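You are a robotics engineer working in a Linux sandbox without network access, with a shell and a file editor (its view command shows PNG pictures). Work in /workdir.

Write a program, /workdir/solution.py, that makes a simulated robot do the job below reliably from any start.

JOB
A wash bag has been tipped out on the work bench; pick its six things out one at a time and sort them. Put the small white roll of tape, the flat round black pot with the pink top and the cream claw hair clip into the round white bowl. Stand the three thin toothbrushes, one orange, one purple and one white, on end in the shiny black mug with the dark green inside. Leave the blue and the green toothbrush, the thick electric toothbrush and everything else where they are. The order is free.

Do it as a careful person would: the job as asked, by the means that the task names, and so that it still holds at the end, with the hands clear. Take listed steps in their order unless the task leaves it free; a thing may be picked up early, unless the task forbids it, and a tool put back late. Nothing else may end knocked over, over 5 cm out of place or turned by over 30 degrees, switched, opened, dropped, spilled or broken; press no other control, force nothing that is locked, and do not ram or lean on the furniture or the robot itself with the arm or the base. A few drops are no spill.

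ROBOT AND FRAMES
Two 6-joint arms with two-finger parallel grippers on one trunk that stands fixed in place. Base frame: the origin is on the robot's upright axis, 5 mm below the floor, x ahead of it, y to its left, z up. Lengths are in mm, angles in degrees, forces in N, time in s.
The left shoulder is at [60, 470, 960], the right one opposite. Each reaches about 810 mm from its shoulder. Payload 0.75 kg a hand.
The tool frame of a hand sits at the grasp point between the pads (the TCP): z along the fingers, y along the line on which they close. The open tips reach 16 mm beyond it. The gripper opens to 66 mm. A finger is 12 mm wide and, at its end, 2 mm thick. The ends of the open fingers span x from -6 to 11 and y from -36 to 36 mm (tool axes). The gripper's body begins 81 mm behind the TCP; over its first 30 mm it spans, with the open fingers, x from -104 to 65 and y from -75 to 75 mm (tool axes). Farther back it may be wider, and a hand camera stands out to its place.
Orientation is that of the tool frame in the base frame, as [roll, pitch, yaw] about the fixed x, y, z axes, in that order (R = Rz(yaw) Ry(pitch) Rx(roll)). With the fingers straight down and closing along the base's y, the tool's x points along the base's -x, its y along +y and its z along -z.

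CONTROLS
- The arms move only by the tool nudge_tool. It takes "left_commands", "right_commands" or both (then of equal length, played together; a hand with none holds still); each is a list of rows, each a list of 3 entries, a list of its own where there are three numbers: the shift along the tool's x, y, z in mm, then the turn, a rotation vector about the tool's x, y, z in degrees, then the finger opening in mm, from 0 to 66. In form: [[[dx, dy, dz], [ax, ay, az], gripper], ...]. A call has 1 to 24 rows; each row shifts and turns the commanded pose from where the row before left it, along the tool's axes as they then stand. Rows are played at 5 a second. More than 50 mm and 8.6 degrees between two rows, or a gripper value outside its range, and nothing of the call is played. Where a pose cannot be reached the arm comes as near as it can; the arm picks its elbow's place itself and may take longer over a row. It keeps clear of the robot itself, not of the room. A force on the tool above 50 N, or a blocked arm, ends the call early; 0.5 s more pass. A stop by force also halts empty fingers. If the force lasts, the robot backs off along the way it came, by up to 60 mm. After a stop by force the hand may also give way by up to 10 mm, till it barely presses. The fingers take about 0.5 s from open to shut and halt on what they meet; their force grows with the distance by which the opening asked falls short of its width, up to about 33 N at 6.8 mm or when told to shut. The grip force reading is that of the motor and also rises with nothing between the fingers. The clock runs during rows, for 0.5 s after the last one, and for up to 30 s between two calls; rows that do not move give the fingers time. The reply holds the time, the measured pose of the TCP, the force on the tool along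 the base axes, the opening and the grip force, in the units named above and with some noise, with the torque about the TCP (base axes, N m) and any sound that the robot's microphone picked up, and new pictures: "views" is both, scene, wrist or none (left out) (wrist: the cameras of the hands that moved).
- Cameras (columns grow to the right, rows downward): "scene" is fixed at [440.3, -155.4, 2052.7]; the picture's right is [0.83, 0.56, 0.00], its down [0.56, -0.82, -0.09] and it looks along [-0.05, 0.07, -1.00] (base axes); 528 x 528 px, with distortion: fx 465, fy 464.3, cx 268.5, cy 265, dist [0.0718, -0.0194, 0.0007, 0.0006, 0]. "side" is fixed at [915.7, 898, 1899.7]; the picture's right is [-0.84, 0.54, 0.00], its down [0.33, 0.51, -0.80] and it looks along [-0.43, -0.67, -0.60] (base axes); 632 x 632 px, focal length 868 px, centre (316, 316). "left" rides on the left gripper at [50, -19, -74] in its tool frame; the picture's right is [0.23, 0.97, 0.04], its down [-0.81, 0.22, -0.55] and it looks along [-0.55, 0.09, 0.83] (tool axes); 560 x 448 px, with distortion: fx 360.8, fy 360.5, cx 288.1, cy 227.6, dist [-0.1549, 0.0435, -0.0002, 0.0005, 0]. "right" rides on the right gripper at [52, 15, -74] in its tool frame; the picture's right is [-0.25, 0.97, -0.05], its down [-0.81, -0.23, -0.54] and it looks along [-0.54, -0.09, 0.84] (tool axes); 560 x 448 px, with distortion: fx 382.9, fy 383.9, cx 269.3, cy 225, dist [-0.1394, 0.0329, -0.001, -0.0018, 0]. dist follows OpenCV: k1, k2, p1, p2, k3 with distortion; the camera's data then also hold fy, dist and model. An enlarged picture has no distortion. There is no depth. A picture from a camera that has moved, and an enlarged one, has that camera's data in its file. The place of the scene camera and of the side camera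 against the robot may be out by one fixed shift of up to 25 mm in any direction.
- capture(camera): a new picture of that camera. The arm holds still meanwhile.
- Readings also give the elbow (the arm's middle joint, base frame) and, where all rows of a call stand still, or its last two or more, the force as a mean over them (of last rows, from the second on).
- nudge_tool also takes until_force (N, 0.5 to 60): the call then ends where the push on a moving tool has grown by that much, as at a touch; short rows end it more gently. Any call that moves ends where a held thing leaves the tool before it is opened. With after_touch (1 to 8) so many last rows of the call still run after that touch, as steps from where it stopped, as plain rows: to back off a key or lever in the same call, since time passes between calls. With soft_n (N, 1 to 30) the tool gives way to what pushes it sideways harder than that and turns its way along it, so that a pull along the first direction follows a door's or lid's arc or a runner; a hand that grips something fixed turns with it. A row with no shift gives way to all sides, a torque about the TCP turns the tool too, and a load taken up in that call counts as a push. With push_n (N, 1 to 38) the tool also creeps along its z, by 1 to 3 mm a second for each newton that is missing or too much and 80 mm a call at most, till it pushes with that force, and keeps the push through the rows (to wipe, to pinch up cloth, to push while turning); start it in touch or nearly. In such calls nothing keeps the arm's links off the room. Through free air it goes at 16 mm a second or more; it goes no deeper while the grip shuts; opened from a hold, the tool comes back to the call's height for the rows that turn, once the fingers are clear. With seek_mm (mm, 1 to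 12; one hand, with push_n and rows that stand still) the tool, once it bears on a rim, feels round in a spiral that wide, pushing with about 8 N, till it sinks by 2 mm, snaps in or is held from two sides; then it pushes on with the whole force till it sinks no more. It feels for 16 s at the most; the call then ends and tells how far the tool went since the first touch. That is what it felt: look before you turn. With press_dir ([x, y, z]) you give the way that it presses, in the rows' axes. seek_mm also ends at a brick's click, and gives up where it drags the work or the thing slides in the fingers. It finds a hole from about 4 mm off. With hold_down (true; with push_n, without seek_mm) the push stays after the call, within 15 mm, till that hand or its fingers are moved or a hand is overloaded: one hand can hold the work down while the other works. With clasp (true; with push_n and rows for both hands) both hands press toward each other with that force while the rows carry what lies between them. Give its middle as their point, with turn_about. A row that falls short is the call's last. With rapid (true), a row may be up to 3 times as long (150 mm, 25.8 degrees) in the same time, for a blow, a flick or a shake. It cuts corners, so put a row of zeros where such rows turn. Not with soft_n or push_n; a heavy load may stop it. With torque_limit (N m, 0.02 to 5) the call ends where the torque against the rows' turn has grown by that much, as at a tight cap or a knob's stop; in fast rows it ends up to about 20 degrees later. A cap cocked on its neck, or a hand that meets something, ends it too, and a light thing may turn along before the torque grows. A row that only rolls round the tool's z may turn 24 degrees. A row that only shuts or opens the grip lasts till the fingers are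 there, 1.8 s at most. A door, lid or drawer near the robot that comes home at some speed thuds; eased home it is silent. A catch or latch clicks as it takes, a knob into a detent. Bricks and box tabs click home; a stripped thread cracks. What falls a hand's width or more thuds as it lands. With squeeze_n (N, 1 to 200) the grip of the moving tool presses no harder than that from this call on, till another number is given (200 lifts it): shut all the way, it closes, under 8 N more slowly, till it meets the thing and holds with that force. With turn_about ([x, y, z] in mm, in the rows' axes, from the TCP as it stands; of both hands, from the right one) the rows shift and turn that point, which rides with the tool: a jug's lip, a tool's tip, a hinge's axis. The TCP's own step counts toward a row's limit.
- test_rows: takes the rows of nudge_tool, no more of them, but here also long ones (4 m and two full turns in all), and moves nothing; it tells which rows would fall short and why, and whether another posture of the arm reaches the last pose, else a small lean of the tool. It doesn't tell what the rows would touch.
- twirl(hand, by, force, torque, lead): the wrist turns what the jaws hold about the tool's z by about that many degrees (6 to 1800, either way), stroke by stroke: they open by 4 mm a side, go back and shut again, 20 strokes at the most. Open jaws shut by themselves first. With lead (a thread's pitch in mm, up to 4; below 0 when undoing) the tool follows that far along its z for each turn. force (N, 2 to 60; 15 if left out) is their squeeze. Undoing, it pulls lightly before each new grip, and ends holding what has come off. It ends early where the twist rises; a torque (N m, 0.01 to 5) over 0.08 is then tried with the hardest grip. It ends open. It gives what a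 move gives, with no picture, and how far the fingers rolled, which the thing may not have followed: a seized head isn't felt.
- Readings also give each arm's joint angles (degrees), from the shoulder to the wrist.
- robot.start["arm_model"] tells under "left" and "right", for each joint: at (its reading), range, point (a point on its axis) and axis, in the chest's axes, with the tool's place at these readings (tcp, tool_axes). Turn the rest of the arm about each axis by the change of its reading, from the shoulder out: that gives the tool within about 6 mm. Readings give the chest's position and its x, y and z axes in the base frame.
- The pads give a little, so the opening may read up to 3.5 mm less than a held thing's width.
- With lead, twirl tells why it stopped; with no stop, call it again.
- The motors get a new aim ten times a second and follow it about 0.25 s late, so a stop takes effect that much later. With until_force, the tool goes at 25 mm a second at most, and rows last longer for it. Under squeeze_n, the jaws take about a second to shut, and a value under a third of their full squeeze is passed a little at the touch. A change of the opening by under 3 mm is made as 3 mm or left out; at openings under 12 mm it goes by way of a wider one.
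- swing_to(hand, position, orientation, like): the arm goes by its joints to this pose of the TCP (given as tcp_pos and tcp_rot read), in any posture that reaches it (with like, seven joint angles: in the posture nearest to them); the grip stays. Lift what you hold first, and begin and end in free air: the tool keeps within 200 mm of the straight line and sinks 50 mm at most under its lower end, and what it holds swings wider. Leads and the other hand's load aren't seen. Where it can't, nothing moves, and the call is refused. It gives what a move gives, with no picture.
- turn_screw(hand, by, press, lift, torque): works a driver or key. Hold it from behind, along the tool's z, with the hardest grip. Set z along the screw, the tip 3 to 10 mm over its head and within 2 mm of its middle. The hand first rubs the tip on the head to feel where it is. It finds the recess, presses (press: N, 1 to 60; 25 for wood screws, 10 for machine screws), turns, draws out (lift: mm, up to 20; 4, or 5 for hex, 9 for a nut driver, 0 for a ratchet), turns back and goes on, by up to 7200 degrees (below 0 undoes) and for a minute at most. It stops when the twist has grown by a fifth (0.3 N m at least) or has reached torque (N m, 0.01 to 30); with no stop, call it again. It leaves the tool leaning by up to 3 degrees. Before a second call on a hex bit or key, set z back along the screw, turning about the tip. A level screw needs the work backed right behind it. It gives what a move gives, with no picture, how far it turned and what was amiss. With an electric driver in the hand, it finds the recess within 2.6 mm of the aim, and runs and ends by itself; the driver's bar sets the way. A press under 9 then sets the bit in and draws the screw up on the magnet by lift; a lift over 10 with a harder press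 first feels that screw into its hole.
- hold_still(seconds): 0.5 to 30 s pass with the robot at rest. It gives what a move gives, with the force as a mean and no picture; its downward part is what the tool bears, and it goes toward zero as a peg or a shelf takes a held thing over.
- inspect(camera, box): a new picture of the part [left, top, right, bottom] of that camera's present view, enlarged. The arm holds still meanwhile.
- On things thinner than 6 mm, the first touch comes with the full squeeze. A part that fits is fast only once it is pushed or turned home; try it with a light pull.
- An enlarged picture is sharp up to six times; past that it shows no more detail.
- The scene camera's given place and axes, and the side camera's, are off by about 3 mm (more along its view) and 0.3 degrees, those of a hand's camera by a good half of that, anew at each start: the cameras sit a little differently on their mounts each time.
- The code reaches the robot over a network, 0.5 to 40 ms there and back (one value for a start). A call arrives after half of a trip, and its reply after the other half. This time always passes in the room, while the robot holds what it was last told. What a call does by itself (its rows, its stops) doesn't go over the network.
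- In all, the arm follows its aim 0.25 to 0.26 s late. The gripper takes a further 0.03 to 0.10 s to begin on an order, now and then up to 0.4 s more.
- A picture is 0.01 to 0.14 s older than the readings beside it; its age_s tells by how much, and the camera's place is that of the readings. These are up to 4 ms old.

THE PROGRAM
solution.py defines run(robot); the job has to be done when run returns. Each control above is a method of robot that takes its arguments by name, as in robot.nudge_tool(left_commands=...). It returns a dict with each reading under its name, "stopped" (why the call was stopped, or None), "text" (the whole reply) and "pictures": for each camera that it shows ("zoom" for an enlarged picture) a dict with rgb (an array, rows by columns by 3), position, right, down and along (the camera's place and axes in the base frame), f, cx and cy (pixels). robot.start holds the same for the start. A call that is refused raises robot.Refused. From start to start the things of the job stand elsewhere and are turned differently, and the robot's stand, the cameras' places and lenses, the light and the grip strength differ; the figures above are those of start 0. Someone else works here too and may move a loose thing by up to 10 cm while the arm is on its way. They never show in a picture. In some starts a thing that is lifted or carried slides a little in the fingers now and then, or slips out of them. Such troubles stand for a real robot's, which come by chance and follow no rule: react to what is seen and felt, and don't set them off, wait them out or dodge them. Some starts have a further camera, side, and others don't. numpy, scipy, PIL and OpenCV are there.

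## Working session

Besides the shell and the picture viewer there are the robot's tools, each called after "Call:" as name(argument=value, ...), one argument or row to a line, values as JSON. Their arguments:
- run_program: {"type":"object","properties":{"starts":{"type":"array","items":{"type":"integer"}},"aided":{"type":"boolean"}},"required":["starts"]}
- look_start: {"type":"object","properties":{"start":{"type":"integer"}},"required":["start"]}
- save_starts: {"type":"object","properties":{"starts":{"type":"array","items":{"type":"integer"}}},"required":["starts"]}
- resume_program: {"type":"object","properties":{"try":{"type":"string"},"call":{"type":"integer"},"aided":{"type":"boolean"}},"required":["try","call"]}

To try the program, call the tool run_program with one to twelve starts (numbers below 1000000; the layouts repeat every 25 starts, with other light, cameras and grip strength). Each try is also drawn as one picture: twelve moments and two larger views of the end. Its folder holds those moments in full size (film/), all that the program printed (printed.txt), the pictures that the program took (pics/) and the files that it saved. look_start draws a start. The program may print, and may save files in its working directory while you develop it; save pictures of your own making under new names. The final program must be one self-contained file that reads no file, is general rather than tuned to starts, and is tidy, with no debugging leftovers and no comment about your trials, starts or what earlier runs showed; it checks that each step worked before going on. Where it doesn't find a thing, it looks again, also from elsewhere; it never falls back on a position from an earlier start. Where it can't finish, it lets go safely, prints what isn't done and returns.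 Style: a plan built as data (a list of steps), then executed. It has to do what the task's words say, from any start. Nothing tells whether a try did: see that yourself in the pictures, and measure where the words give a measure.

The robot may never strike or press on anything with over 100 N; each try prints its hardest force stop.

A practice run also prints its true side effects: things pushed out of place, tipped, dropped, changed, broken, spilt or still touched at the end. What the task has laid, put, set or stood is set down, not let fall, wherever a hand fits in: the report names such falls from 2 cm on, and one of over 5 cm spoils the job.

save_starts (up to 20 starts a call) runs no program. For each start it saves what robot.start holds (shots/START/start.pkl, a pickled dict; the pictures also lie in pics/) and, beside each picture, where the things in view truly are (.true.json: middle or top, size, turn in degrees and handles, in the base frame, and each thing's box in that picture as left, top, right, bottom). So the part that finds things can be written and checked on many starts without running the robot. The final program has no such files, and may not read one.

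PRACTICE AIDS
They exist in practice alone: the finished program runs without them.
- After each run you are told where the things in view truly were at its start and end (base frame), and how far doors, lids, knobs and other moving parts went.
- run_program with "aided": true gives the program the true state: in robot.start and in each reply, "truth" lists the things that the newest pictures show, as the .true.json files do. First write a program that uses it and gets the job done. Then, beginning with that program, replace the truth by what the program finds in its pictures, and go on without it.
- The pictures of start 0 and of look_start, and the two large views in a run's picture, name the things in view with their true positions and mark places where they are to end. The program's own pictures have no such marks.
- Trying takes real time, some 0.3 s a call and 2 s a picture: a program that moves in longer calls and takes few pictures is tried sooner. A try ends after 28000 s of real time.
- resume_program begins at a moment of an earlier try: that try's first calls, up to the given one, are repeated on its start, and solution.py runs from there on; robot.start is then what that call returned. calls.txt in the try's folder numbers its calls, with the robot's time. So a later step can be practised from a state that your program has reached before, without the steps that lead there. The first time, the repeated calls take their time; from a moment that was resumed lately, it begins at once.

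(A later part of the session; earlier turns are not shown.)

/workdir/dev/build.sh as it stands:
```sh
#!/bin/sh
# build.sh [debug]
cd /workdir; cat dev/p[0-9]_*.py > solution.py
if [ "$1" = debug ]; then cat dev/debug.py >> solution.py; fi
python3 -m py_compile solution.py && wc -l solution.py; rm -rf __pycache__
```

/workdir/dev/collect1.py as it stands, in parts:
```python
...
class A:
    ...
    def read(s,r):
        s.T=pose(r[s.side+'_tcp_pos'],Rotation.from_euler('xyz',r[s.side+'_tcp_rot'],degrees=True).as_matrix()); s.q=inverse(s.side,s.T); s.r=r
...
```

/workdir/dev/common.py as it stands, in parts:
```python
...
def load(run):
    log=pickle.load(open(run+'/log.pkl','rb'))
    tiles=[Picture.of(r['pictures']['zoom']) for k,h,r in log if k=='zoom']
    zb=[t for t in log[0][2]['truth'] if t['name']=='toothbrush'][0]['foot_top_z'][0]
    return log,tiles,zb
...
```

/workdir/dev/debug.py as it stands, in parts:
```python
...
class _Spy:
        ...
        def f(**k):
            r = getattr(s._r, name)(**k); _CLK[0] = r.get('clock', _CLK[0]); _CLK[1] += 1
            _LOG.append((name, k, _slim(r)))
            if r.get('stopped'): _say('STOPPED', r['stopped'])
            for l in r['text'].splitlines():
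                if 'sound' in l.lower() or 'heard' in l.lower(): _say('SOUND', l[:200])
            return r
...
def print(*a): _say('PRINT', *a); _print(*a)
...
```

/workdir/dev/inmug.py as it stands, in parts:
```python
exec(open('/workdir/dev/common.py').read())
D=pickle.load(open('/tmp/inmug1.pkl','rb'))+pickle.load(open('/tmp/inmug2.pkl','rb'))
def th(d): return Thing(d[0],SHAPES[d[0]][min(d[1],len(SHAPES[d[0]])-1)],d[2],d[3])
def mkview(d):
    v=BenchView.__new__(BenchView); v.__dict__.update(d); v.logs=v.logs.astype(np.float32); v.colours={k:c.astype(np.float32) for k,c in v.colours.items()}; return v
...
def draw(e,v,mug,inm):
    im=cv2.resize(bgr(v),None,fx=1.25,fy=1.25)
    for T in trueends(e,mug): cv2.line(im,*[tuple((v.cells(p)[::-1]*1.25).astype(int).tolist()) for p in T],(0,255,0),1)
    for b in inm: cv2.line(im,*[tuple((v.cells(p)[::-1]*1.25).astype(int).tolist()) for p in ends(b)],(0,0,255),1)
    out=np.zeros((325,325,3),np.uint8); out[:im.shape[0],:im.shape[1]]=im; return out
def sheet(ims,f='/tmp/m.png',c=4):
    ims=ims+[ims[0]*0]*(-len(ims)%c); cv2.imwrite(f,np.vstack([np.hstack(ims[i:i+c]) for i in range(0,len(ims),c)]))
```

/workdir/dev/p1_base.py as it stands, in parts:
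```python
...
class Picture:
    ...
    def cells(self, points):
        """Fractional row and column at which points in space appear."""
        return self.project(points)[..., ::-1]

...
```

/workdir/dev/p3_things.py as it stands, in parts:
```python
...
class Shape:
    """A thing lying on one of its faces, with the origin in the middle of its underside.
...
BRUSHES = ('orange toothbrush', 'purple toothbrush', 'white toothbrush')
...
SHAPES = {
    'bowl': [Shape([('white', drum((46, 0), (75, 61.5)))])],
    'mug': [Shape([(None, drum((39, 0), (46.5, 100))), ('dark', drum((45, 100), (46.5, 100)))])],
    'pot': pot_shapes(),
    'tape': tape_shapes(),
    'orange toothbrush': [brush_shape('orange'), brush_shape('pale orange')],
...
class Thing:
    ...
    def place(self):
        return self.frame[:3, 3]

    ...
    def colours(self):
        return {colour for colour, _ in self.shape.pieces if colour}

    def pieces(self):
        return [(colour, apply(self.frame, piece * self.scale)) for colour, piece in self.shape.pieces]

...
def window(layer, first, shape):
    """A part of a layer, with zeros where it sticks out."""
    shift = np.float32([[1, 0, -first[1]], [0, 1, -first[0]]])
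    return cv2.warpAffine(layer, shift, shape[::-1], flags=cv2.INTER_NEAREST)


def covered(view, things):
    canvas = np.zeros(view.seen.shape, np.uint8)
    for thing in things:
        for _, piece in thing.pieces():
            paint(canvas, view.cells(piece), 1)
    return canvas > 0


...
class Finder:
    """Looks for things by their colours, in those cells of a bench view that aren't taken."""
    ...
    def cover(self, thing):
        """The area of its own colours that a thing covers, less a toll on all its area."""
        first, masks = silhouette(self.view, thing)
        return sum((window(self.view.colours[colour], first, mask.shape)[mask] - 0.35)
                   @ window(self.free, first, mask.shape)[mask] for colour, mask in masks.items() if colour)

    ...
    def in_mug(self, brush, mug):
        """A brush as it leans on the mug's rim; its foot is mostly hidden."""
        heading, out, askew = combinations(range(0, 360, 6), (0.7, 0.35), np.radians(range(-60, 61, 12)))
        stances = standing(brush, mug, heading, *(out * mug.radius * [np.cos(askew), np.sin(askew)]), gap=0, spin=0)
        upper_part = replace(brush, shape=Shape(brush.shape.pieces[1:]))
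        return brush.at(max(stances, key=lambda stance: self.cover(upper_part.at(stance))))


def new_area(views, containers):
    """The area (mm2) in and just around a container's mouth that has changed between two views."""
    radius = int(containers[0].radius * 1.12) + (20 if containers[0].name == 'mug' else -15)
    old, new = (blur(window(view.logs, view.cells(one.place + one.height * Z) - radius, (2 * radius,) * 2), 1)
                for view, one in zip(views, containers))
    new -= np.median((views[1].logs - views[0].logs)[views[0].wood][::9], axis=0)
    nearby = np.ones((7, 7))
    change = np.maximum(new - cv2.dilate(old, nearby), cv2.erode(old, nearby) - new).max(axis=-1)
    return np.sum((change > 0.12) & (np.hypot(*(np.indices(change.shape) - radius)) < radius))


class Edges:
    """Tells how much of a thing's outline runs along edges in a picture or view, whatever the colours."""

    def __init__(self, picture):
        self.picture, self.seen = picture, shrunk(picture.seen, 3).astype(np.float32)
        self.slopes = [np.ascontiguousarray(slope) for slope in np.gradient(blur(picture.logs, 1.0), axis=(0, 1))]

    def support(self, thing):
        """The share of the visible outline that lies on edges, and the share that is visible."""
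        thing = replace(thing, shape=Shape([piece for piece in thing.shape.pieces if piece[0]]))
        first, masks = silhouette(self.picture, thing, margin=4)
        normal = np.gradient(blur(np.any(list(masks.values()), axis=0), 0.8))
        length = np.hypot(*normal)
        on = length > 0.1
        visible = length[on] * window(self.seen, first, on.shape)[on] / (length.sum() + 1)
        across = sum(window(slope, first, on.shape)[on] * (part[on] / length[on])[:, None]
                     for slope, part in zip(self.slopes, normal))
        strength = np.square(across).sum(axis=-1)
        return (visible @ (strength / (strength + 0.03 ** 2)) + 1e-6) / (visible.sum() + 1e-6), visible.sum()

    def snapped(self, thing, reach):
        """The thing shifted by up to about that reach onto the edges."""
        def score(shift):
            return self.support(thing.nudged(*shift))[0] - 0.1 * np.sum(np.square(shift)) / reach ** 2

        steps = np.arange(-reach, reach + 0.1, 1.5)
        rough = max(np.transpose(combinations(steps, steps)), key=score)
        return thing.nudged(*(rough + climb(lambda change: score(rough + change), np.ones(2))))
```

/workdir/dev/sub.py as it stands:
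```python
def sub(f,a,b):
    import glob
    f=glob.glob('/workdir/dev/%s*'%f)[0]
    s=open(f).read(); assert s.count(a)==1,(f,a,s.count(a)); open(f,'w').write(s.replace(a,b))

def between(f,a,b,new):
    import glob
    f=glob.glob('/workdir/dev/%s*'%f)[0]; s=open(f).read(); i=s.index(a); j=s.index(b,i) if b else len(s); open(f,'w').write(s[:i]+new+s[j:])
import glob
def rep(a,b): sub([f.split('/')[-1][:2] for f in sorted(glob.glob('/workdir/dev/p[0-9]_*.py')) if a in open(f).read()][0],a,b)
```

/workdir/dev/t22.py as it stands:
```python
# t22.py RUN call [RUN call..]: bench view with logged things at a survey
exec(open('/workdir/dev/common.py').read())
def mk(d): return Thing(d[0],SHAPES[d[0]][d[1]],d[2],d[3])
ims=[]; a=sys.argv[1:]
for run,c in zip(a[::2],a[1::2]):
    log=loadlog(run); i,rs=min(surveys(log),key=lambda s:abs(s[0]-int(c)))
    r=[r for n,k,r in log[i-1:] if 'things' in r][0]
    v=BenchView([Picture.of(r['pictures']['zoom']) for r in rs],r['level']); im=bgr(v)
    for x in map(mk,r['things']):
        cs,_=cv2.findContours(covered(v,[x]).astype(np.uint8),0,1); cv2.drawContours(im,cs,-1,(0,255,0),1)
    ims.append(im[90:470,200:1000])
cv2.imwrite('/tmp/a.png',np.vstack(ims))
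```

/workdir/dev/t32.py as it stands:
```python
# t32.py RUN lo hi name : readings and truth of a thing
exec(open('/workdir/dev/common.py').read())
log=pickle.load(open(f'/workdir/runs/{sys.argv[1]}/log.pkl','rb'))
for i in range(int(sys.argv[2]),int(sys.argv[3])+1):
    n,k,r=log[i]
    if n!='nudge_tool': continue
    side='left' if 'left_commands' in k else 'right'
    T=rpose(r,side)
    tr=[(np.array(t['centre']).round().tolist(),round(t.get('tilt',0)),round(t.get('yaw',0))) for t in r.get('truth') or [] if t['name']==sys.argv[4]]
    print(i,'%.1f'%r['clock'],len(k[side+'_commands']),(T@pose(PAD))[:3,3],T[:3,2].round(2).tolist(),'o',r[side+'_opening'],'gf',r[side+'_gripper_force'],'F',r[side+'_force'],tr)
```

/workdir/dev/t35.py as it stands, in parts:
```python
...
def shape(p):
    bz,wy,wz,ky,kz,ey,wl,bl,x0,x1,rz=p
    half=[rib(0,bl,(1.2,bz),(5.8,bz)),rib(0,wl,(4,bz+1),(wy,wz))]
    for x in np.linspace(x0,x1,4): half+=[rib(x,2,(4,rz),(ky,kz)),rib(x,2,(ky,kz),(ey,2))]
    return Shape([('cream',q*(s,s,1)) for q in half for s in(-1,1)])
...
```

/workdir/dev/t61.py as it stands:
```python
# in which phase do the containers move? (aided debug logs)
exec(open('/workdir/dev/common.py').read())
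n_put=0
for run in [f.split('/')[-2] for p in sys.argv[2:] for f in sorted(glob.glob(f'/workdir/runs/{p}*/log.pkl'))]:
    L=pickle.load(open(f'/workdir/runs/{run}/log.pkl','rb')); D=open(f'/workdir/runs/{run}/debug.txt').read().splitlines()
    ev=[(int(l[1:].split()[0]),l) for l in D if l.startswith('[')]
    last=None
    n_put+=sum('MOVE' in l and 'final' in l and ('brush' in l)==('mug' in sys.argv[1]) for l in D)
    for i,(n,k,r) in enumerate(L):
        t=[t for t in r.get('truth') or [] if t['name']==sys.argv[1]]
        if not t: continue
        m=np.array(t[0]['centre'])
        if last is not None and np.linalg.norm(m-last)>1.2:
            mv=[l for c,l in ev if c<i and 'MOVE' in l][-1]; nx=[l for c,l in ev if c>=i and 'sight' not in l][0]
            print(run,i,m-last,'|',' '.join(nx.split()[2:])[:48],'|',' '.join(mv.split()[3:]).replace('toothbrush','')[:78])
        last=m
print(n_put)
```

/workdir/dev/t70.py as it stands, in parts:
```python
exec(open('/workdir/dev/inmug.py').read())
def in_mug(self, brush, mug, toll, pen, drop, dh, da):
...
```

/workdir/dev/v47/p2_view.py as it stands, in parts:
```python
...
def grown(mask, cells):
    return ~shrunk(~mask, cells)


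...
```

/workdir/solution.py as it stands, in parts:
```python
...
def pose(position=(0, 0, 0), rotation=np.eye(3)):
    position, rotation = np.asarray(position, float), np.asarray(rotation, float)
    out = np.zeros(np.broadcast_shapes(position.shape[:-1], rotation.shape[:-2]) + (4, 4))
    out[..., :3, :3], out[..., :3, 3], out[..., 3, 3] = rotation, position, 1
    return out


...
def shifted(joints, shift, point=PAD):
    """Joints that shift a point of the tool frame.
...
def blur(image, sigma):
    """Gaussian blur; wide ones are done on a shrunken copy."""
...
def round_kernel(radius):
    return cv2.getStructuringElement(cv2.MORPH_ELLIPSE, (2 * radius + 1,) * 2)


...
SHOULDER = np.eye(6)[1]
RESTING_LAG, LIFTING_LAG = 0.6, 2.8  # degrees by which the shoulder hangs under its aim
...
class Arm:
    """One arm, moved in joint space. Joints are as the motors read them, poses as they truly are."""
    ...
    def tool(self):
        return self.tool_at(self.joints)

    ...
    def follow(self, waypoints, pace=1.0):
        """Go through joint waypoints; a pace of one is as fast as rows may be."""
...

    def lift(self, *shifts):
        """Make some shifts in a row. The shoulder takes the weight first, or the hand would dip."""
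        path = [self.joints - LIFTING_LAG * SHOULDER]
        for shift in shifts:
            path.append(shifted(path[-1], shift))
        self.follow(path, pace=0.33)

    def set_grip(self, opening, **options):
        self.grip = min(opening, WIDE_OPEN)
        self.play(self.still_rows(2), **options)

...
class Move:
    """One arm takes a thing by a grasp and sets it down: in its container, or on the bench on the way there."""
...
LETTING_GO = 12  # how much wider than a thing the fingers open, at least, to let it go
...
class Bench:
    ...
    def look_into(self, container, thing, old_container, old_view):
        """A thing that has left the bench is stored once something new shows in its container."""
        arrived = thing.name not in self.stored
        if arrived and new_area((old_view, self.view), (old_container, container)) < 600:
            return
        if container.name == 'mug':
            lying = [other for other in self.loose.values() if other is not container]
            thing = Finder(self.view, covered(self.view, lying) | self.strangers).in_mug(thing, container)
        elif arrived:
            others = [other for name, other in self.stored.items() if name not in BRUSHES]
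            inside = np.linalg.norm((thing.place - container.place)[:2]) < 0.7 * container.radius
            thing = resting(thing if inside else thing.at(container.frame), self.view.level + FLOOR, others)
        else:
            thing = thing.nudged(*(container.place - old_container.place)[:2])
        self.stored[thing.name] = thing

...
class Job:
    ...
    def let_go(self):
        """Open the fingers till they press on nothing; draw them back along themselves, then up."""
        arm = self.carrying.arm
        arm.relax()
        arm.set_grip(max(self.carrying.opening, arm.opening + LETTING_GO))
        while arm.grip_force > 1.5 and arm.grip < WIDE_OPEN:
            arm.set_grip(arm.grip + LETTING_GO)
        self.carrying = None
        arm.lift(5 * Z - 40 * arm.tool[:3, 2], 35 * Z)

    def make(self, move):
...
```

```bash
cd /workdir && OMP_NUM_THREADS=1 python3 dev/t67.py /tmp/inmug3.pkl 048 049 038 > /tmp/a.txt; sed -i "s#+pickle.load(open('/tmp/inmug2.pkl','rb'))#+pickle.load(open('/tmp/inmug2.pkl','rb'))+pickle.load(open('/tmp/inmug3.pkl','rb'))#" dev/inmug.py; cat > dev/t73.py <<'EOF'
# evidence for the newest brush once the older ones are explained
exec(open('/workdir/dev/inmug.py').read())
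P=[];N=[]
for e in D:
    things={x[0]:th(x) for x in e['things']}; v=mkview(e['view']); mug=things['mug']
    inm=[t for n,t in things.items() if n in BRUSHES and t.place[2]>v.level+40][:len(e['tb'])]
    extra=[t for n,t in things.items() if n in BRUSHES and not any(t is x for x in inm)][:1]
    fits=[]
    for b in inm+extra:
        F=Finder(v,grown(covered(v,fits),3)); f=F.in_mug(b,mug); fits.append(f); c=F.cover(replace(f,shape=Shape(f.shape.pieces[1:])))
        if inm and b is inm[-1]: P.append((round(c),e['run'],b.name[:3],draw(e,v,mug,fits)))
        elif extra and b is extra[0]: N.append((round(c),e['run'],b.name[:3],draw(e,v,mug,fits)))
P.sort(key=lambda r:r[0]); N.sort(key=lambda r:-r[0])
print(len(P),[r[:3] for r in P[:25]]); print(len(N),[r[:3] for r in N[:25]]); print([r[:3] for r in N if '049_start323' in r[1]])
sheet([r[3] for r in P[:6]+N[:6]])
EOF
OMP_NUM_THREADS=1 python3 dev/t73.py
```

```text
246 [(80, '023_start402', 'whi'), (98, '024_start1023', 'whi'), (140, '013_start106', 'whi'), (151, '023_start31', 'whi'), (171, '018_start309', 'whi'), (171, '018_start323', 'whi'), (195, '024_start1026', 'whi'), (208, '023_start34', 'ora'), (223, '013_start108', 'whi'), (235, '030_start1021', 'whi'), (242, '023_start31', 'pur'), (244, '013_start106', 'ora'), (254, '018_start316', 'whi'), (258, '014_start215', 'whi'), (266, '030_start1024', 'whi'), (271, '018_start316', 'ora'), (281, '018_start305', 'whi'), (287, '023_start34', 'whi'), (298, '014_start214', 'whi'), (319, '048_start721', 'whi'), (321, '048_start721', 'pur'), (324, '048_start721', 'pur'), (339, '049_start724', 'whi'), (340, '018_start321', 'ora'), (341, '032_start621', 'ora')]
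185 [(416, '032_start618', 'whi'), (380, '038_start618', 'whi'), (378, '018_start318', 'whi'), (363, '032_start618', 'pur'), (357, '032_start618', 'pur'), (351, '023_start1037', 'whi'), (346, '030_start1018', 'whi'), (345, '030_start1022', 'pur'), (339, '030_start1022', 'whi'), (325, '038_start618', 'pur'), (324, '038_start618', 'pur'), (323, '038_start618', 'pur'), (319, '014_start207', 'whi'), (312, '014_start207', 'whi'), (303, '023_start1037', 'pur'), (303, '023_start1037', 'whi'), (300, '030_start1018', 'pur'), (294, '030_start1018', 'pur'), (293, '049_start34', 'whi'), (286, '024_start34', 'whi'), (270, '049_start34', 'pur'), (260, '023_start1020', 'whi'), (253, '024_start34', 'pur'), (245, '023_start1037', 'pur'), (243, '048_start721', 'whi')]
[(158, '049_start323', 'whi'), (158, '049_start323', 'whi'), (157, '049_start323', 'whi'), (150, '049_start323', 'pur')]
```

View /tmp/m.png

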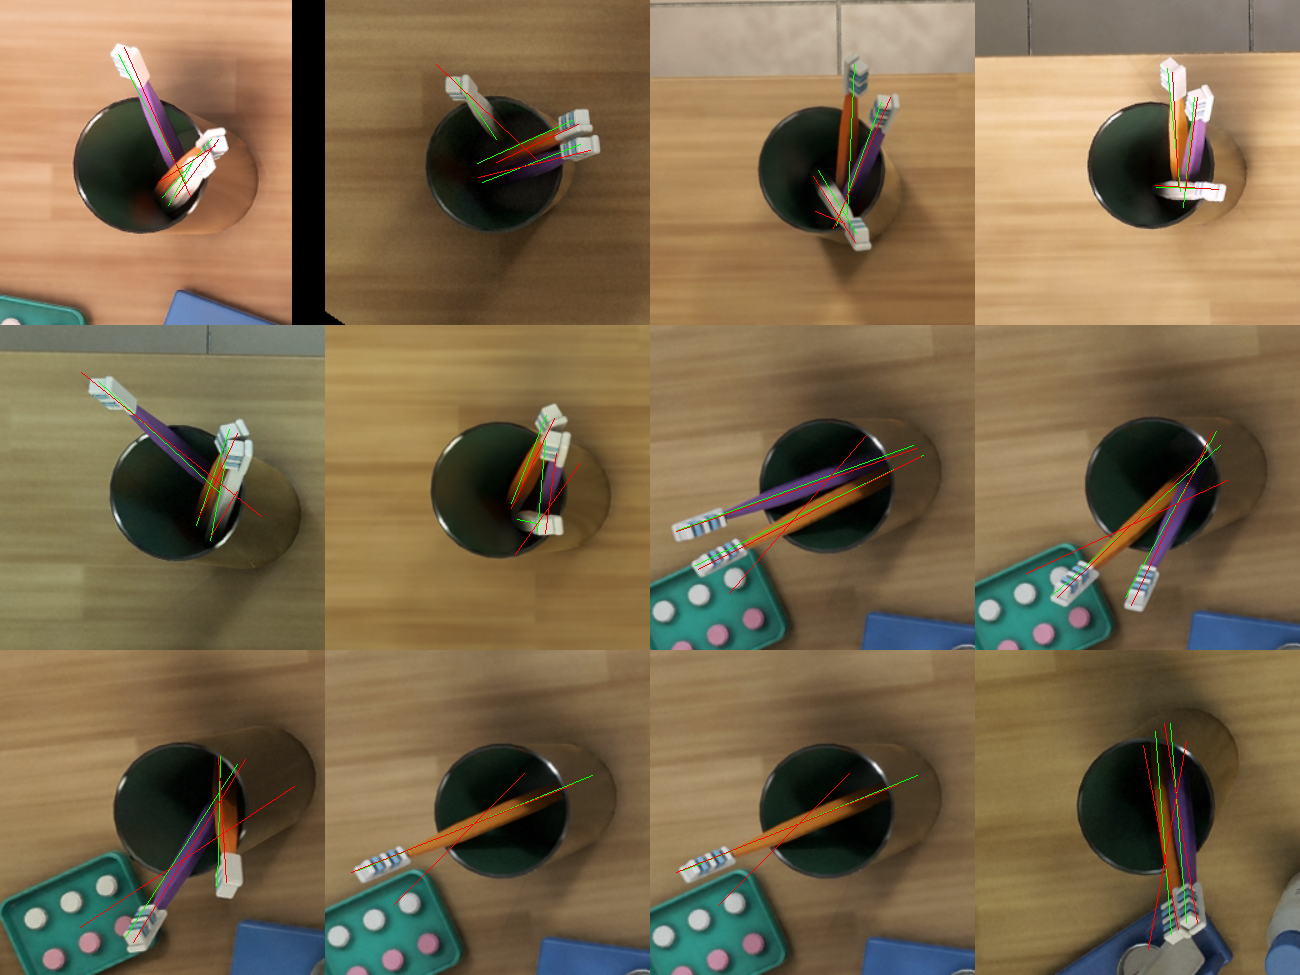

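```bash
cd /workdir && cat > dev/t74.py <<'EOF'
exec(open('/workdir/dev/inmug.py').read())
def area(v,mug,R,cols):
    layer=np.max([v.colours[c] for c in cols],axis=0)*v.bench
    w=window(layer,v.cells(mug.place+(mug.height+20)*Z)-R,(2*R,2*R)); return np.sum(w*(np.hypot(*(np.indices(w.shape)-R))<R))
for R in (70,90,110):
    P=[];N=[]
    for a,b in zip(D,D[1:]):
        if a['run']!=b['run']: continue
        T=[{x[0]:th(x) for x in e['things']} for e in (a,b)]; V=[mkview(e['view']) for e in (a,b)]
        inm=[[n for n,t in x.items() if n in BRUSHES and t.place[2]>V[0].level+40] for x in T]
        new=[n for n in inm[1] if n not in inm[0]] or [n for n in BRUSHES if n not in inm[0]] or [BRUSHES[2]]
        g=np.diff([area(v,t['mug'],R,['orange','purple','white']) for v,t in zip(V,T)])[0]
        (P if len(b['tb'])>len(a['tb']) else N).append((round(g),b['run'],new[0][:3]))
    print(R,len(P),sorted(P)[:8]); print(len(N),sorted(N)[::-1][:8],[n for n in N if '323' in n[1]])
EOF
OMP_NUM_THREADS=1 python3 dev/t74.py
```

```text
70 116 [(-44, '018_start323', 'whi'), (143, '018_start305', 'whi'), (316, '024_start1026', 'whi'), (330, '018_start318', 'whi'), (361, '023_start402', 'whi'), (381, '048_start721', 'pur'), (382, '030_start1016', 'whi'), (390, '018_start309', 'whi')]
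71 [(59, '018_start321', 'whi'), (27, '014_start207', 'whi'), (24, '032_start621', 'whi'), (23, '013_start106', 'whi'), (19, '023_start1012', 'whi'), (18, '023_start1037', 'pur'), (14, '038_start618', 'pur'), (11, '038_start621', 'pur')] [(-18, '018_start323', 'whi'), (-44, '049_start323', 'whi'), (-13, '049_start323', 'whi')]
90 116 [(-181, '018_start323', 'whi'), (-88, '024_start1026', 'whi'), (307, '018_start305', 'whi'), (356, '048_start721', 'pur'), (378, '018_start318', 'whi'), (422, '023_start402', 'whi'), (491, '018_start316', 'whi'), (492, '048_start721', 'whi')]
71 [(328, '024_start1026', 'whi'), (26, '018_start321', 'whi'), (23, '032_start621', 'whi'), (22, '013_start106', 'whi'), (19, '038_start621', 'pur'), (15, '014_start207', 'whi'), (14, '049_start724', 'pur'), (14, '023_start1037', 'pur')] [(-17, '018_start323', 'whi'), (-38, '049_start323', 'whi'), (-13, '049_start323', 'whi')]
110 116 [(-1428, '024_start1026', 'whi'), (-181, '018_start323', 'whi'), (227, '013_start101', 'whi'), (277, '018_start305', 'whi'), (332, '048_start721', 'pur'), (373, '018_start318', 'whi'), (420, '023_start402', 'whi'), (491, '018_start316', 'whi')]
71 [(1667, '024_start1026', 'whi'), (1123, '013_start101', 'whi'), (26, '018_start321', 'whi'), (22, '032_start621', 'whi'), (22, '013_start106', 'whi'), (19, '038_start621', 'pur'), (15, '049_start724', 'pur'), (14, '023_start1037', 'pur')] [(-17, '018_start323', 'whi'), (-54, '049_start323', 'whi'), (-13, '049_start323', 'whi')]
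```

```bash
cd /workdir && sed -i "s/\['orange','purple','white'\]/[new[0].split()[0],'white']/; s/for R in (70,90,110)/for R in (50,60,70,80)/" dev/t74.py && OMP_NUM_THREADS=1 python3 dev/t74.py
```

```text
50 116 [(1, '018_start318', 'whi'), (9, '049_start34', 'whi'), (73, '018_start316', 'whi'), (100, '048_start721', 'pur'), (110, '018_start309', 'whi'), (146, '018_start323', 'whi'), (254, '024_start1023', 'whi'), (260, '023_start402', 'whi')]
71 [(7, '023_start1037', 'pur'), (3, '049_start724', 'whi'), (3, '038_start12', 'pur'), (2, '038_start621', 'pur'), (2, '024_start1026', 'whi'), (2, '013_start102', 'whi'), (2, '013_start101', 'whi'), (1, '049_start709', 'pur')] [(1, '018_start323', 'whi'), (-1, '049_start323', 'whi'), (0, '049_start323', 'whi')]
60 116 [(363, '018_start323', 'whi'), (373, '049_start34', 'whi'), (429, '018_start316', 'whi'), (437, '024_start1023', 'whi'), (458, '023_start31', 'whi'), (468, '049_start709', 'whi'), (474, '023_start1012', 'whi'), (477, '048_start721', 'pur')]
71 [(41, '018_start321', 'whi'), (16, '049_start323', 'whi'), (8, '023_start1037', 'pur'), (6, '049_start724', 'pur'), (4, '023_start1012', 'whi'), (3, '049_start724', 'whi'), (2, '038_start621', 'pur'), (2, '038_start618', 'pur')] [(-1, '018_start323', 'whi'), (16, '049_start323', 'whi'), (0, '049_start323', 'whi')]
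70 116 [(452, '018_start323', 'whi'), (589, '048_start721', 'whi'), (609, '018_start316', 'whi'), (634, '014_start214', 'whi'), (639, '023_start1012', 'whi'), (651, '049_start709', 'whi'), (672, '024_start1023', 'whi'), (676, '049_start223', 'whi')]
71 [(89, '049_start323', 'whi'), (40, '018_start321', 'whi'), (18, '014_start207', 'whi'), (12, '023_start1037', 'pur'), (11, '023_start1012', 'whi'), (6, '048_start721', 'whi'), (4, '038_start618', 'pur'), (4, '032_start621', 'whi')] [(-1, '018_start323', 'whi'), (89, '049_start323', 'whi'), (0, '049_start323', 'whi')]
80 116 [(362, '018_start323', 'whi'), (563, '048_start721', 'whi'), (634, '014_start214', 'whi'), (700, '018_start316', 'whi'), (724, '023_start402', 'whi'), (738, '048_start721', 'pur'), (760, '030_start1024', 'whi'), (767, '023_start31', 'whi')]
71 [(174, '049_start323', 'whi'), (12, '023_start1037', 'pur'), (9, '023_start1012', 'whi'), (8, '049_start724', 'pur'), (8, '018_start321', 'whi'), (6, '048_start721', 'whi'), (4, '032_start621', 'whi'), (3, '049_start724', 'whi')] [(-1, '018_start323', 'whi'), (174, '049_start323', 'whi'), (0, '049_start323', 'whi')]
```

```bash
cd /workdir && cat > /tmp/e.py <<'EOF'
exec(open('dev/sub.py').read())
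between('p3','def new_area','class Edges','''def mouth(view, layer, container, radius):
    """The values of a view's layer within a radius of the middle of a container's mouth."""
    part = window(layer, view.cells(container.place + container.height * Z) - radius, (2 * radius + 1,) * 2)
    return part, round_kernel(radius)


def has_arrived(thing, views, containers):
    """Whether the newer of two views shows a thing in its container.

    A brush adds the colours of its handle and head to the mug; in the white bowl any change has to do.
    """
    if thing.name in BRUSHES:
        colours = thing.colours - {'bristle'} | {'white'}
        old, new = (around_mouth(view, np.max([view.colours[colour] for colour in colours], axis=0), mug, 70)
                    for view, mug in zip(views, containers))
        return np.sum((new - old) * round_kernel(70)) > 220
    radius = int(1.12 * containers[0].radius) - 15
    old, new = (blur(around_mouth(view, view.logs, bowl, radius), 1) for view, bowl in zip(views, containers))
    new -= np.median((views[1].logs - views[0].logs)[views[0].wood][::9], axis=0)
    nearby = np.ones((7, 7))
    change = np.maximum(new - cv2.dilate(old, nearby), cv2.erode(old, nearby) - new).max(axis=-1)
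    return np.sum((change > 0.12) * round_kernel(radius)) > 600


''')
between('p3','def mouth','def has_arrived','''def around_mouth(view, layer, container, reach):
    """The part of a view's layer that has a container's mouth in its middle."""
    return window(layer, view.cells(container.place + container.height * Z) - reach, (2 * reach + 1,) * 2)


''')
rep("if arrived and new_area((old_view, self.view), (old_container, container)) < 600:","if arrived and not has_arrived(thing, (old_view, self.view), (old_container, container)):")
rep('''        arm.lift(5 * Z - 40 * arm.tool[:3, 2], 35 * Z)
''','''        arm.lift(5 * Z - 40 * arm.tool[:3, 2])
        arm.set_grip(arm.grip + 2.5 * LETTING_GO)
        arm.follow([shifted(arm.aim, 35 * Z)], pace=0.33)
''')
rep('''"""Open the fingers till they press on nothing; draw them back along themselves, then up."""''','''"""Open the fingers till they press on nothing and draw them back along themselves.

        They open wider before they go up, so that a brush that still leans on them can't wedge.
        """''')
rep('''    def lift(self, *shifts):
        """Make some shifts in a row. The shoulder takes the weight first, or the hand would dip."""
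        path = [self.joints - LIFTING_LAG * SHOULDER]
        for shift in shifts:
            path.append(shifted(path[-1], shift))
        self.follow(path, pace=0.33)
''','''    def lift(self, shift):
        """Shift the hand away from the work. The shoulder takes the weight first, or the hand would dip."""
        taut = self.joints - LIFTING_LAG * SHOULDER
        self.follow([taut, shifted(taut, shift)], pace=0.33)
''')
rep("arm.follow([shifted(arm.aim, 35 * Z)], pace=0.33)","arm.lift(30 * Z)")
EOF
python3 /tmp/e.py; sed -i "s/_wrap(_G, 'new_area'.*/_wrap(_G, 'has_arrived', lambda r, t, th, v, c: _say('  arrived', th.name, r))/" dev/debug.py; sh dev/build.sh
cat > dev/t75.py <<'EOF'
exec(open('/workdir/dev/inmug.py').read())
exec(open('/workdir/dev/p3_things.py').read().replace('round_kernel(70)) > 220','round_kernel(70))'))
P=[];N=[]
for a,b in zip(D,D[1:]):
    if a['run']!=b['run']: continue
    T=[{x[0]:th(x) for x in e['things']} for e in (a,b)]; V=[mkview(e['view']) for e in (a,b)]
    inm=[[n for n,t in x.items() if n in BRUSHES and t.place[2]>V[0].level+40] for x in T]
    new=[n for n in inm[1] if n not in inm[0]] or [n for n in BRUSHES if n not in inm[0]] or [BRUSHES[2]]
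    g=has_arrived(Thing(new[0],SHAPES[new[0]][0],pose()),V,[t['mug'] for t in T])
    (P if len(b['tb'])>len(a['tb']) else N).append((round(g),b['run'],new[0][:3]))
print(len(P),sorted(P)[:8]); print(len(N),sorted(N)[::-1][:8])
EOF
OMP_NUM_THREADS=1 python3 dev/t75.py
cat > dev/probe3.py <<'EOF'


def run(robot):
    job = Job.__new__(Job)
    arm = Arm(robot, 'right')
    arm.grip = 0
    arm.aim = arm.joints + 0.4 * SHOULDER
    job.carrying = Move(0, arm, None, None, None, 10, 23, None)
    play = arm.play
    def spy(rows, **k):
        r = play(rows, **k)
        c = robot.capture(camera='scene')
        print(arm.reading[:3, 3].round(), arm.opening, [(np.round(t['centre']).tolist(), t['yaw']) for t in c['truth'] if t['name'] in ('toothbrush', 'tooth mug')])
        return r
    arm.play = spy
    job.let_go()
    arm.follow([arm.aim - 12 * SHOULDER])
EOF
cat dev/p[0-9]_*.py dev/probe3.py > solution.py
```

```text
1595 solution.py
116 [(355, '018_start323', 'whi'), (563, '048_start721', 'whi'), (614, '023_start1019', 'whi'), (636, '014_start214', 'whi'), (655, '024_start1023', 'whi'), (689, '014_start218', 'whi'), (699, '018_start316', 'whi'), (715, '024_start34', 'whi')]
71 [(125, '049_start323', 'whi'), (16, '014_start207', 'whi'), (15, '018_start321', 'whi'), (13, '023_start1037', 'pur'), (6, '048_start721', 'whi'), (3, '049_start724', 'whi'), (3, '038_start618', 'pur'), (3, '024_start1002', 'whi')]
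```

Call:
resume_program(
  try="049_start323",
  call=220,
  aided=true,
)

```text
start 323: the program ran to its end; ended at 330 s after 12 calls; force stops 0; side effects: none; picture: runs/050_start323/film.png
truly, at the start (base frame, mm): tape roll middle [529.0, -125.0, 923.0], turned 98.0 degrees; washing bowl middle [445.0, 109.0, 939.0], turned -51.0 degrees; gel pot middle [455.0, -131.0, 917.0], turned -171.0 degrees; hair clip middle [372.0, -154.0, 928.0], turned 175.0 degrees; toothbrush middle [547.0, -151.0, 916.0], turned 81.0 degrees; tooth mug middle [496.0, -384.0, 961.0], turned -164.0 degrees; toothbrush middle [598.0, -167.0, 916.0], turned -87.0 degrees; toothbrush middle [495.0, -162.0, 916.0], turned 93.0 degrees; cleaning cloth middle [465.0, 461.0, 912.0], its own corners [[564.0, 392.0, 912.0], [535.0, 555.0, 912.0], [371.0, 528.0, 912.0], [401.0, 365.0, 912.0]], 100% lying open; fifth hair clip jaw middle [375.0, -140.0, 928.0], turned to -0.0 degrees (shut 0.0, open 45.0); folded glasses middle [511.0, 649.0, 930.0], turned -100.0 degrees
truly, at the end (base frame, mm): tape roll middle [464.0, 111.0, 921.0], turned -171.0 degrees; washing bowl middle [445.0, 109.0, 939.0], turned -51.0 degrees; gel pot middle [455.0, -131.0, 917.0], turned -171.0 degrees; hair clip middle [423.0, 97.0, 941.0], turned 68.0 degrees; toothbrush middle [459.0, -392.0, 1008.0], turned -173.0 degrees; tooth mug middle [496.0, -384.0, 961.0], turned -164.0 degrees; toothbrush middle [494.0, -362.0, 996.0], turned 118.0 degrees; toothbrush middle [518.0, -386.0, 997.0], turned 22.0 degrees; cleaning cloth middle [465.0, 461.0, 912.0], its own corners [[564.0, 392.0, 912.0], [535.0, 555.0, 912.0], [371.0, 528.0, 912.0], [401.0, 365.0, 912.0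]], 100% lying open; folded glasses middle [511.0, 649.0, 930.0], turned -100.0 degrees; pill crusher lever middle [732.0, -428.0, 1010.0], turned to -75.0 degrees (shut -75.0, open 0.0); saline bottle cap middle [757.0, -306.0, 1025.0], turned -97.0 degrees; tablet middle [634.0, -623.0, 915.0], turned -71.0 degrees; tablet middle [672.0, -611.0, 915.0], turned -71.0 degrees; pill crusher middle [746.0, -466.0, 931.0], turned 20.0 degrees; saline bottle middle [757.0, -306.0, 969.0], turned -97.0 degrees
truly, parts that move: fifth hair clip jaw turns from 0 (shut) to 45 (open) degrees: -0 at the start, -0 to -0 on the way, -0 at the end; second monday morning lid turns from 0 (shut) to 115 (open) degrees: -0 at the start, -0 to -0 on the way, -0 at the end; battery tester slider slides from 0 (shut) to 15 (open) mm: -0 at the start, -0 to -0 on the way, -0 at the end; pill crusher lever turns from -75 (shut) to 0 (open) degrees: -75 at the start, -75 to -75 on the way, -75 at the end; dental drawer slides from 0 (shut) to 348 (open) mm: 0 at the start, 0 to 0 on the way, 0 at the end; tablet drawer slides from 0 (shut) to 348 (open) mm: 0 at the start, 0 to 0 on the way, 0 at the end
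[ 451. -380. 1037.] 10.4 [([468.0, -380.0, 1013.0], 138.0), ([496.0, -384.0, 961.0], -164.0), ([494.0, -362.0, 996.0], 118.0), ([518.0, -386.0, 997.0], 22.0)]
[ 451. -380. 1037.] 23.4 [([464.0, -379.0, 1009.0], 144.0), ([496.0, -384.0, 961.0], -164.0), ([494.0, -362.0, 996.0], 118.0), ([518.0, -386.0, 997.0], 22.0)]
[ 437. -418. 1047.] 23.4 [([459.0, -392.0, 1008.0], -173.0), ([496.0, -384.0, 961.0], -164.0), ([494.0, -362.0, 996.0], 118.0), ([518.0, -386.0, 997.0], 22.0)]
[ 436. -418. 1048.] 53.3 [([459.0, -392.0, 1008.0], -173.0), ([496.0, -384.0, 961.0], -164.0), ([494.0, -362.0, 996.0], 118.0), ([518.0, -386.0, 997.0], 22.0)]
[ 432. -417. 1084.] 53.3 [([459.0, -392.0, 1008.0], -173.0), ([496.0, -384.0, 961.0], -164.0), ([494.0, -362.0, 996.0], 118.0), ([518.0, -386.0, 997.0], 22.0)]
[ 402. -404. 1149.] 53.3 [([459.0, -392.0, 1008.0], -173.0), ([496.0, -384.0, 961.0], -164.0), ([494.0, -362.0, 996.0], 118.0), ([518.0, -386.0, 997.0], 22.0)]
```

```bash
cd /workdir && sh dev/build.sh; grep -n -e MOVE -e PRINT -e bearings -e 'snapped mug' -e bare runs/049_start724/debug.txt | cut -c1-260;  OMP_NUM_THREADS=1 python3 dev/t61.py 'tooth mug' 049_start724
```

```text
1595 solution.py
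10:[31 44s] bearings 28.6s level 833.0 [(4, array([  0.4,  -0.1,  -0.1,   0.6,   1.6,  -0.9,   5.6, -12.6,  14.4])), (4, array([-0.2, -0.1, -0. , -0.4, -0.6,  1.1, -4.1, -8.1, 15.5]))]
11:[31 44s] MOVE tape right relay cost 6.0 9.2s grasp [0.  0.  8.6] [0.26, -0.0, -0.97] open 50 q [  43.   33.   85.   -2.   60. -137.] [  55.   42.   70.   -7.   55. -152.] goal [405. -20. 834.]
12:[34 80s]   bare 0.42
13:[34 80s] PRINT the bowl is no longer where it was
15:[47 87s] MOVE tape right relay cost 6.4 8.6s grasp [0.  0.  8.6] [0.26, 0.0, -0.97] open 50 q [43. 33. 84. -2. 61. 43.] [55. 38. 77.  2. 50. -7.] goal [370. -20. 834.]
16:[49 111s]   bare 0.41
29:[74 134s] MOVE tape left final cost 2.4 6.4s grasp [0.  0.  8.8] [-0.0, -0.26, -0.97] open 52 q [-55.  42.  69. -11.  55.  41.] [-38.  35.  80.   2.  66.  52.] goal [456. 173. 844.]
30:[76 157s]   bare 0.54
47:[104 179s] MOVE pot left final cost 2.6 3.1s grasp [0.  0.  7.8] [-0.0, -0.26, -0.97] open 63 q [ -61.   48.   59.   -8.   58. -149.] [-42.  41.  69.  11.  79.  47.] goal [456. 167. 853.]
48:[107 200s]   bare 0.50
65:[141 232s] MOVE clip right relay cost 18.8 1.8s grasp [-5.7  0.  27.1] [0.71, -0.12, -0.7] open 51 q [-11.  56.  51.  29.  33. 126.] [ 72.  43.  77. -52.  65. -88.] goal [370. -20. 834.]
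66:[141 232s] MOVE orange toothbrush right final cost 0.2 5.6s grasp [18.3  0.   7.7] [-0.45, 0.0, -0.89] open 24 q [ 51.  49.  60. -16.  93. -37.] [ 34.  18. 105. -20. 104. 157.] goal [ 303. -398.  922.]
67:[143 254s]   bare 0.43
75:[154 271s]   snapped mug [0.1 0.  0. ] 0.97 vis 0.69 was 0.97
85:[174 285s] MOVE purple toothbrush right final cost 1.4 1.7s grasp [17.8  0.   7.1] [-0.31, 0.0, -0.95] open 24 q [ 43.  48.  59. -10.  88. -37.] [ 41.  24. 104. -35. 106. 149.] goal [ 332. -398.  921.]
86:[176 300s]   bare 0.44
94:[187 316s]   snapped mug [0. 0. 0.] 1.00 vis 0.00 was 1.00
95:[187 316s]   snapped mug [0. 0. 0.] 1.00 vis 0.00 was 1.00
103:[194 322s]   snapped mug [0. 0. 0.] 1.00 vis 0.00 was 1.00
104:[194 322s]   snapped mug [-0.1  1.2  0. ] 0.24 vis 0.93 was 0.22
105:[194 322s] PRINT the mug is no longer where it was
113:[215 346s] MOVE purple toothbrush right final cost 1.3 1.7s grasp [17.8  0.   7.6] [-0.45, 0.0, -0.89] open 24 q [ 53.  55.  48. -16.  99. -38.] [ 37.  17. 106. -17. 102. 159.] goal [ 295. -381.  919.]
114:[217 359s]   bare 0.44
122:[228 376s]   snapped mug [ 0.2 -0.   0. ] 0.97 vis 0.65 was 0.97
132:[248 390s] MOVE white toothbrush right final cost 3.5 1.3s grasp [26.7  0.   7.5] [-0.45, 0.0, -0.89] open 21 q [ 18.  30.  95.  34.  50. -92.] [ 24.  18. 101.   3. 103.   2.] goal [ 299. -361.  911.]
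133:[250 405s]   bare 0.44
141:[263 420s]   snapped mug [ 0.2 -0.2  0. ] 0.93 vis 0.71 was 0.92
157:[297 472s] MOVE clip right relay cost 15.2 3.2s grasp [ 6.3  0.  29.9] [-0.16, 0.0, -0.99] open 54 q [ 41.  20. 103.  -2.  66. -13.] [ 59.  43.  62.  -4.  83. -31.] goal [335. -60. 834.]
158:[299 479s]   bare 0.44
171:[324 503s] MOVE clip left final cost 2.3 1.7s grasp [-6.3  0.  29.5] [-0.16, 0.0, -0.99] open 53 q [ -61.   49.   52.   -5.   70. -149.] [-42.  35.  72.   9.  69. 107.] goal [472. 137. 858.]
172:[327 516s]   bare 0.49
049_start724 196 [3. 1. 0.] | creep 32 miss [0.8 1.1 0.5] turn [-0.5 1.2 -0.5] | purple  right final cost 1.4 1.7s grasp [17.8 0. 7.1] [-0.31, 0.0, -0.95] open
049_start724 267 [11.  5.  0.] | creep 10 miss [ 0.6 0.8 -0.3] turn [-0.6 0.4 0.3 | white  right final cost 3.5 1.3s grasp [26.7 0. 7.5] [-0.45, 0.0, -0.89] open 
049_start724 268 [4. 2. 0.] | creep 0 miss [-0.3 0.7 -5.7] turn [-0.5 0.4 0.3] | white  right final cost 3.5 1.3s grasp [26.7 0. 7.5] [-0.45, 0.0, -0.89] open 
4
```

```bash
cd /workdir && OMP_NUM_THREADS=1 python3 dev/t22.py 049_start724 31 049_start724 141 049_start724 248; OMP_NUM_THREADS=1 python3 dev/t32.py 049_start724 256 271 toothbrush | cut -c1-220; python3 - <<'EOF'
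import pickle,glob,re,numpy as np
R=[]
for d in sorted(glob.glob('/workdir/runs/0[2-4]*/log.pkl')):
    log=pickle.load(open(d,'rb')); L=[t['size'][0] for t in log[0][2].get('truth') or [] if t['name']=='toothbrush']
    if not L: continue
    S={}
    for n,k,r in log:
        for x in r.get('things',[]):
            if 'brush' in x[0]: S[x[0]]=x[3]*184
    R.append((d.split('/')[-2],L[:3],np.round(np.array(list(S.values()))-L[0]).tolist()))
for r in sorted(R,key=lambda r:min(r[2]))[:10]: print(r)
print(np.percentile(sum([r[2] for r in R],[]),[0,5,25,50,75,95,100]))
EOF
```

```text
256 410.7 1 [ 486.8 -237.6  836.3] [0.02, 0.46, -0.89] o 20.4 gf 0.0 F [-4.7, -2.9, 2.7] [([487.0, -204.0, 826.0], 0, -92), ([304.0, -373.0, 899.0], 56, -120), ([316.0, -379.0, 898.0], 53, -120)]
257 411.6 1 [ 488.9 -236.1  830.2] [0.03, 0.46, -0.89] o 20.4 gf 0.1 F [-2.4, -1.1, 3.9] [([487.0, -204.0, 826.0], 0, -92), ([304.0, -373.0, 899.0], 56, -120), ([316.0, -379.0, 898.0], 53, -120)]
258 412.3 1 [ 486.4 -236.3  826.5] [0.01, 0.46, -0.89] o 20.3 gf 0.0 F [-6.4, -1.0, 4.0] [([487.0, -204.0, 826.0], 0, -92), ([304.0, -373.0, 899.0], 56, -120), ([316.0, -379.0, 898.0], 53, -120)]
259 413.4 2 [ 484.9 -236.4  826.5] [0.01, 0.46, -0.89] o 8.4 gf 32.9 F [-11.7, -3.0, 4.1] [([486.0, -204.0, 826.0], 0, -93), ([304.0, -373.0, 899.0], 56, -120), ([316.0, -379.0, 898.0], 53, -120)]
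260 415.1 6 [ 486.7 -236.1  884.5] [0.07, 0.48, -0.87] o 8.4 gf 32.6 F [6.4, 1.7, -6.0] [([489.0, -203.0, 885.0], 3, -94), ([304.0, -373.0, 899.0], 56, -120), ([316.0, -379.0, 898.0], 53, -120)]
261 419.4 18 [ 272.4 -363.1 1049.4] [-0.4, -0.09, -0.91] o 8.4 gf 33.2 F [1.6, 0.5, 3.8] [([292.0, -354.0, 1022.0], 51, -157), ([304.0, -373.0, 899.0], 56, -120), ([316.0, -379.0, 898.0], 53, -120)]
263 420.2 1 [ 272.5 -363.1 1049.1] [-0.4, -0.09, -0.91] o 8.4 gf 33.0 F [1.8, -0.6, 4.0] [([292.0, -354.0, 1021.0], 51, -157), ([304.0, -373.0, 899.0], 56, -120), ([316.0, -379.0, 898.0], 53, -120)]
264 421.7 2 [ 277.4 -361.4 1029.6] [-0.47, -0.13, -0.88] o 8.4 gf 33.2 F [1.7, 1.0, 6.0] [([295.0, -353.0, 1000.0], 55, -158), ([304.0, -373.0, 899.0], 56, -120), ([316.0, -379.0, 898.0], 53, -120)]
265 422.6 2 [ 284.5 -359.1 1007.4] [-0.52, -0.16, -0.84] o 8.4 gf 33.1 F [2.7, -0.3, 5.5] [([300.0, -352.0, 977.0], 59, -158), ([304.0, -373.0, 899.0], 56, -120), ([316.0, -379.0, 898.0], 53, -120)]
266 423.8 3 [ 293.1 -354.7  969.4] [-0.58, -0.19, -0.79] o 8.4 gf 33.6 F [2.9, 1.0, 5.3] [([307.0, -349.0, 937.0], 64, -158), ([304.0, -373.0, 899.0], 56, -120), ([316.0, -379.0, 898.0], 53, -120)]
267 424.9 3 [ 298.  -353.1  934.5] [-0.63, -0.22, -0.74] o 8.5 gf 32.7 F [-0.3, -0.7, 6.8] [([312.0, -347.0, 903.0], 60, -160), ([313.0, -368.0, 900.0], 59, -116), ([330.0, -378.0, 899.0], 55, -125)]
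268 425.7 1 [ 299.  -352.8  929.9] [-0.63, -0.22, -0.74] o 8.5 gf 32.9 F [-5.2, -3.6, 17.7] [([315.0, -346.0, 900.0], 56, -160), ([318.0, -367.0, 900.0], 59, -112), ([337.0, -376.0, 900.0], 56, -125)]
269 426.4 1 [ 298.8 -352.9  930. ] [-0.64, -0.22, -0.74] o 8.5 gf 32.7 F [3.2, 1.7, -1.8] [([315.0, -346.0, 900.0], 56, -160), ([317.0, -367.0, 900.0], 59, -112), ([337.0, -376.0, 900.0], 56, -125)]
270 427.5 2 [ 298.8 -352.7  930. ] [-0.64, -0.22, -0.74] o 21.6 gf 0.1 F [8.9, 4.3, -0.3] [([315.0, -346.0, 900.0], 56, -160), ([318.0, -367.0, 900.0], 59, -112), ([337.0, -376.0, 900.0], 56, -125)]
271 430.3 11 [ 320.7 -344.7 1005.3] [-0.3, -0.03, -0.95] o 21.6 gf 0.1 F [0.2, -0.2, -5.7] [([315.0, -346.0, 900.0], 56, -160), ([318.0, -367.0, 900.0], 59, -112), ([337.0, -376.0, 900.0], 56, -125)]
('049_start724', [176.0, 176.0, 176.0], [-8.0, -13.0, -22.0])
('049_start223', [194.0, 194.0, 194.0], [-11.0, -9.0, -6.0])
('030_start223', [194.0, 194.0, 194.0], [-9.0, -9.0, -5.0])
('030_start1021', [190.0, 190.0, 190.0], [-3.0, -7.0, -7.0])
('030_start1024', [176.0, 176.0, 176.0], [-7.0, -5.0, -4.0])
('026_start1026', [174.0, 174.0, 174.0], [-6.0, -4.0, -6.0])
('029_start218', [193.0, 193.0, 193.0], [-6.0, -6.0, -2.0])
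('030_start509', [193.0, 193.0, 193.0], [-2.0, -6.0, -1.0])
('048_start721', [190.0, 190.0, 190.0], [-3.0, -5.0, -6.0])
('023_start1012', [194.0, 194.0, 194.0], [-5.0, -5.0, -5.0])
[-22.    -7.45  -4.    -3.    -2.     0.     3.  ]
```

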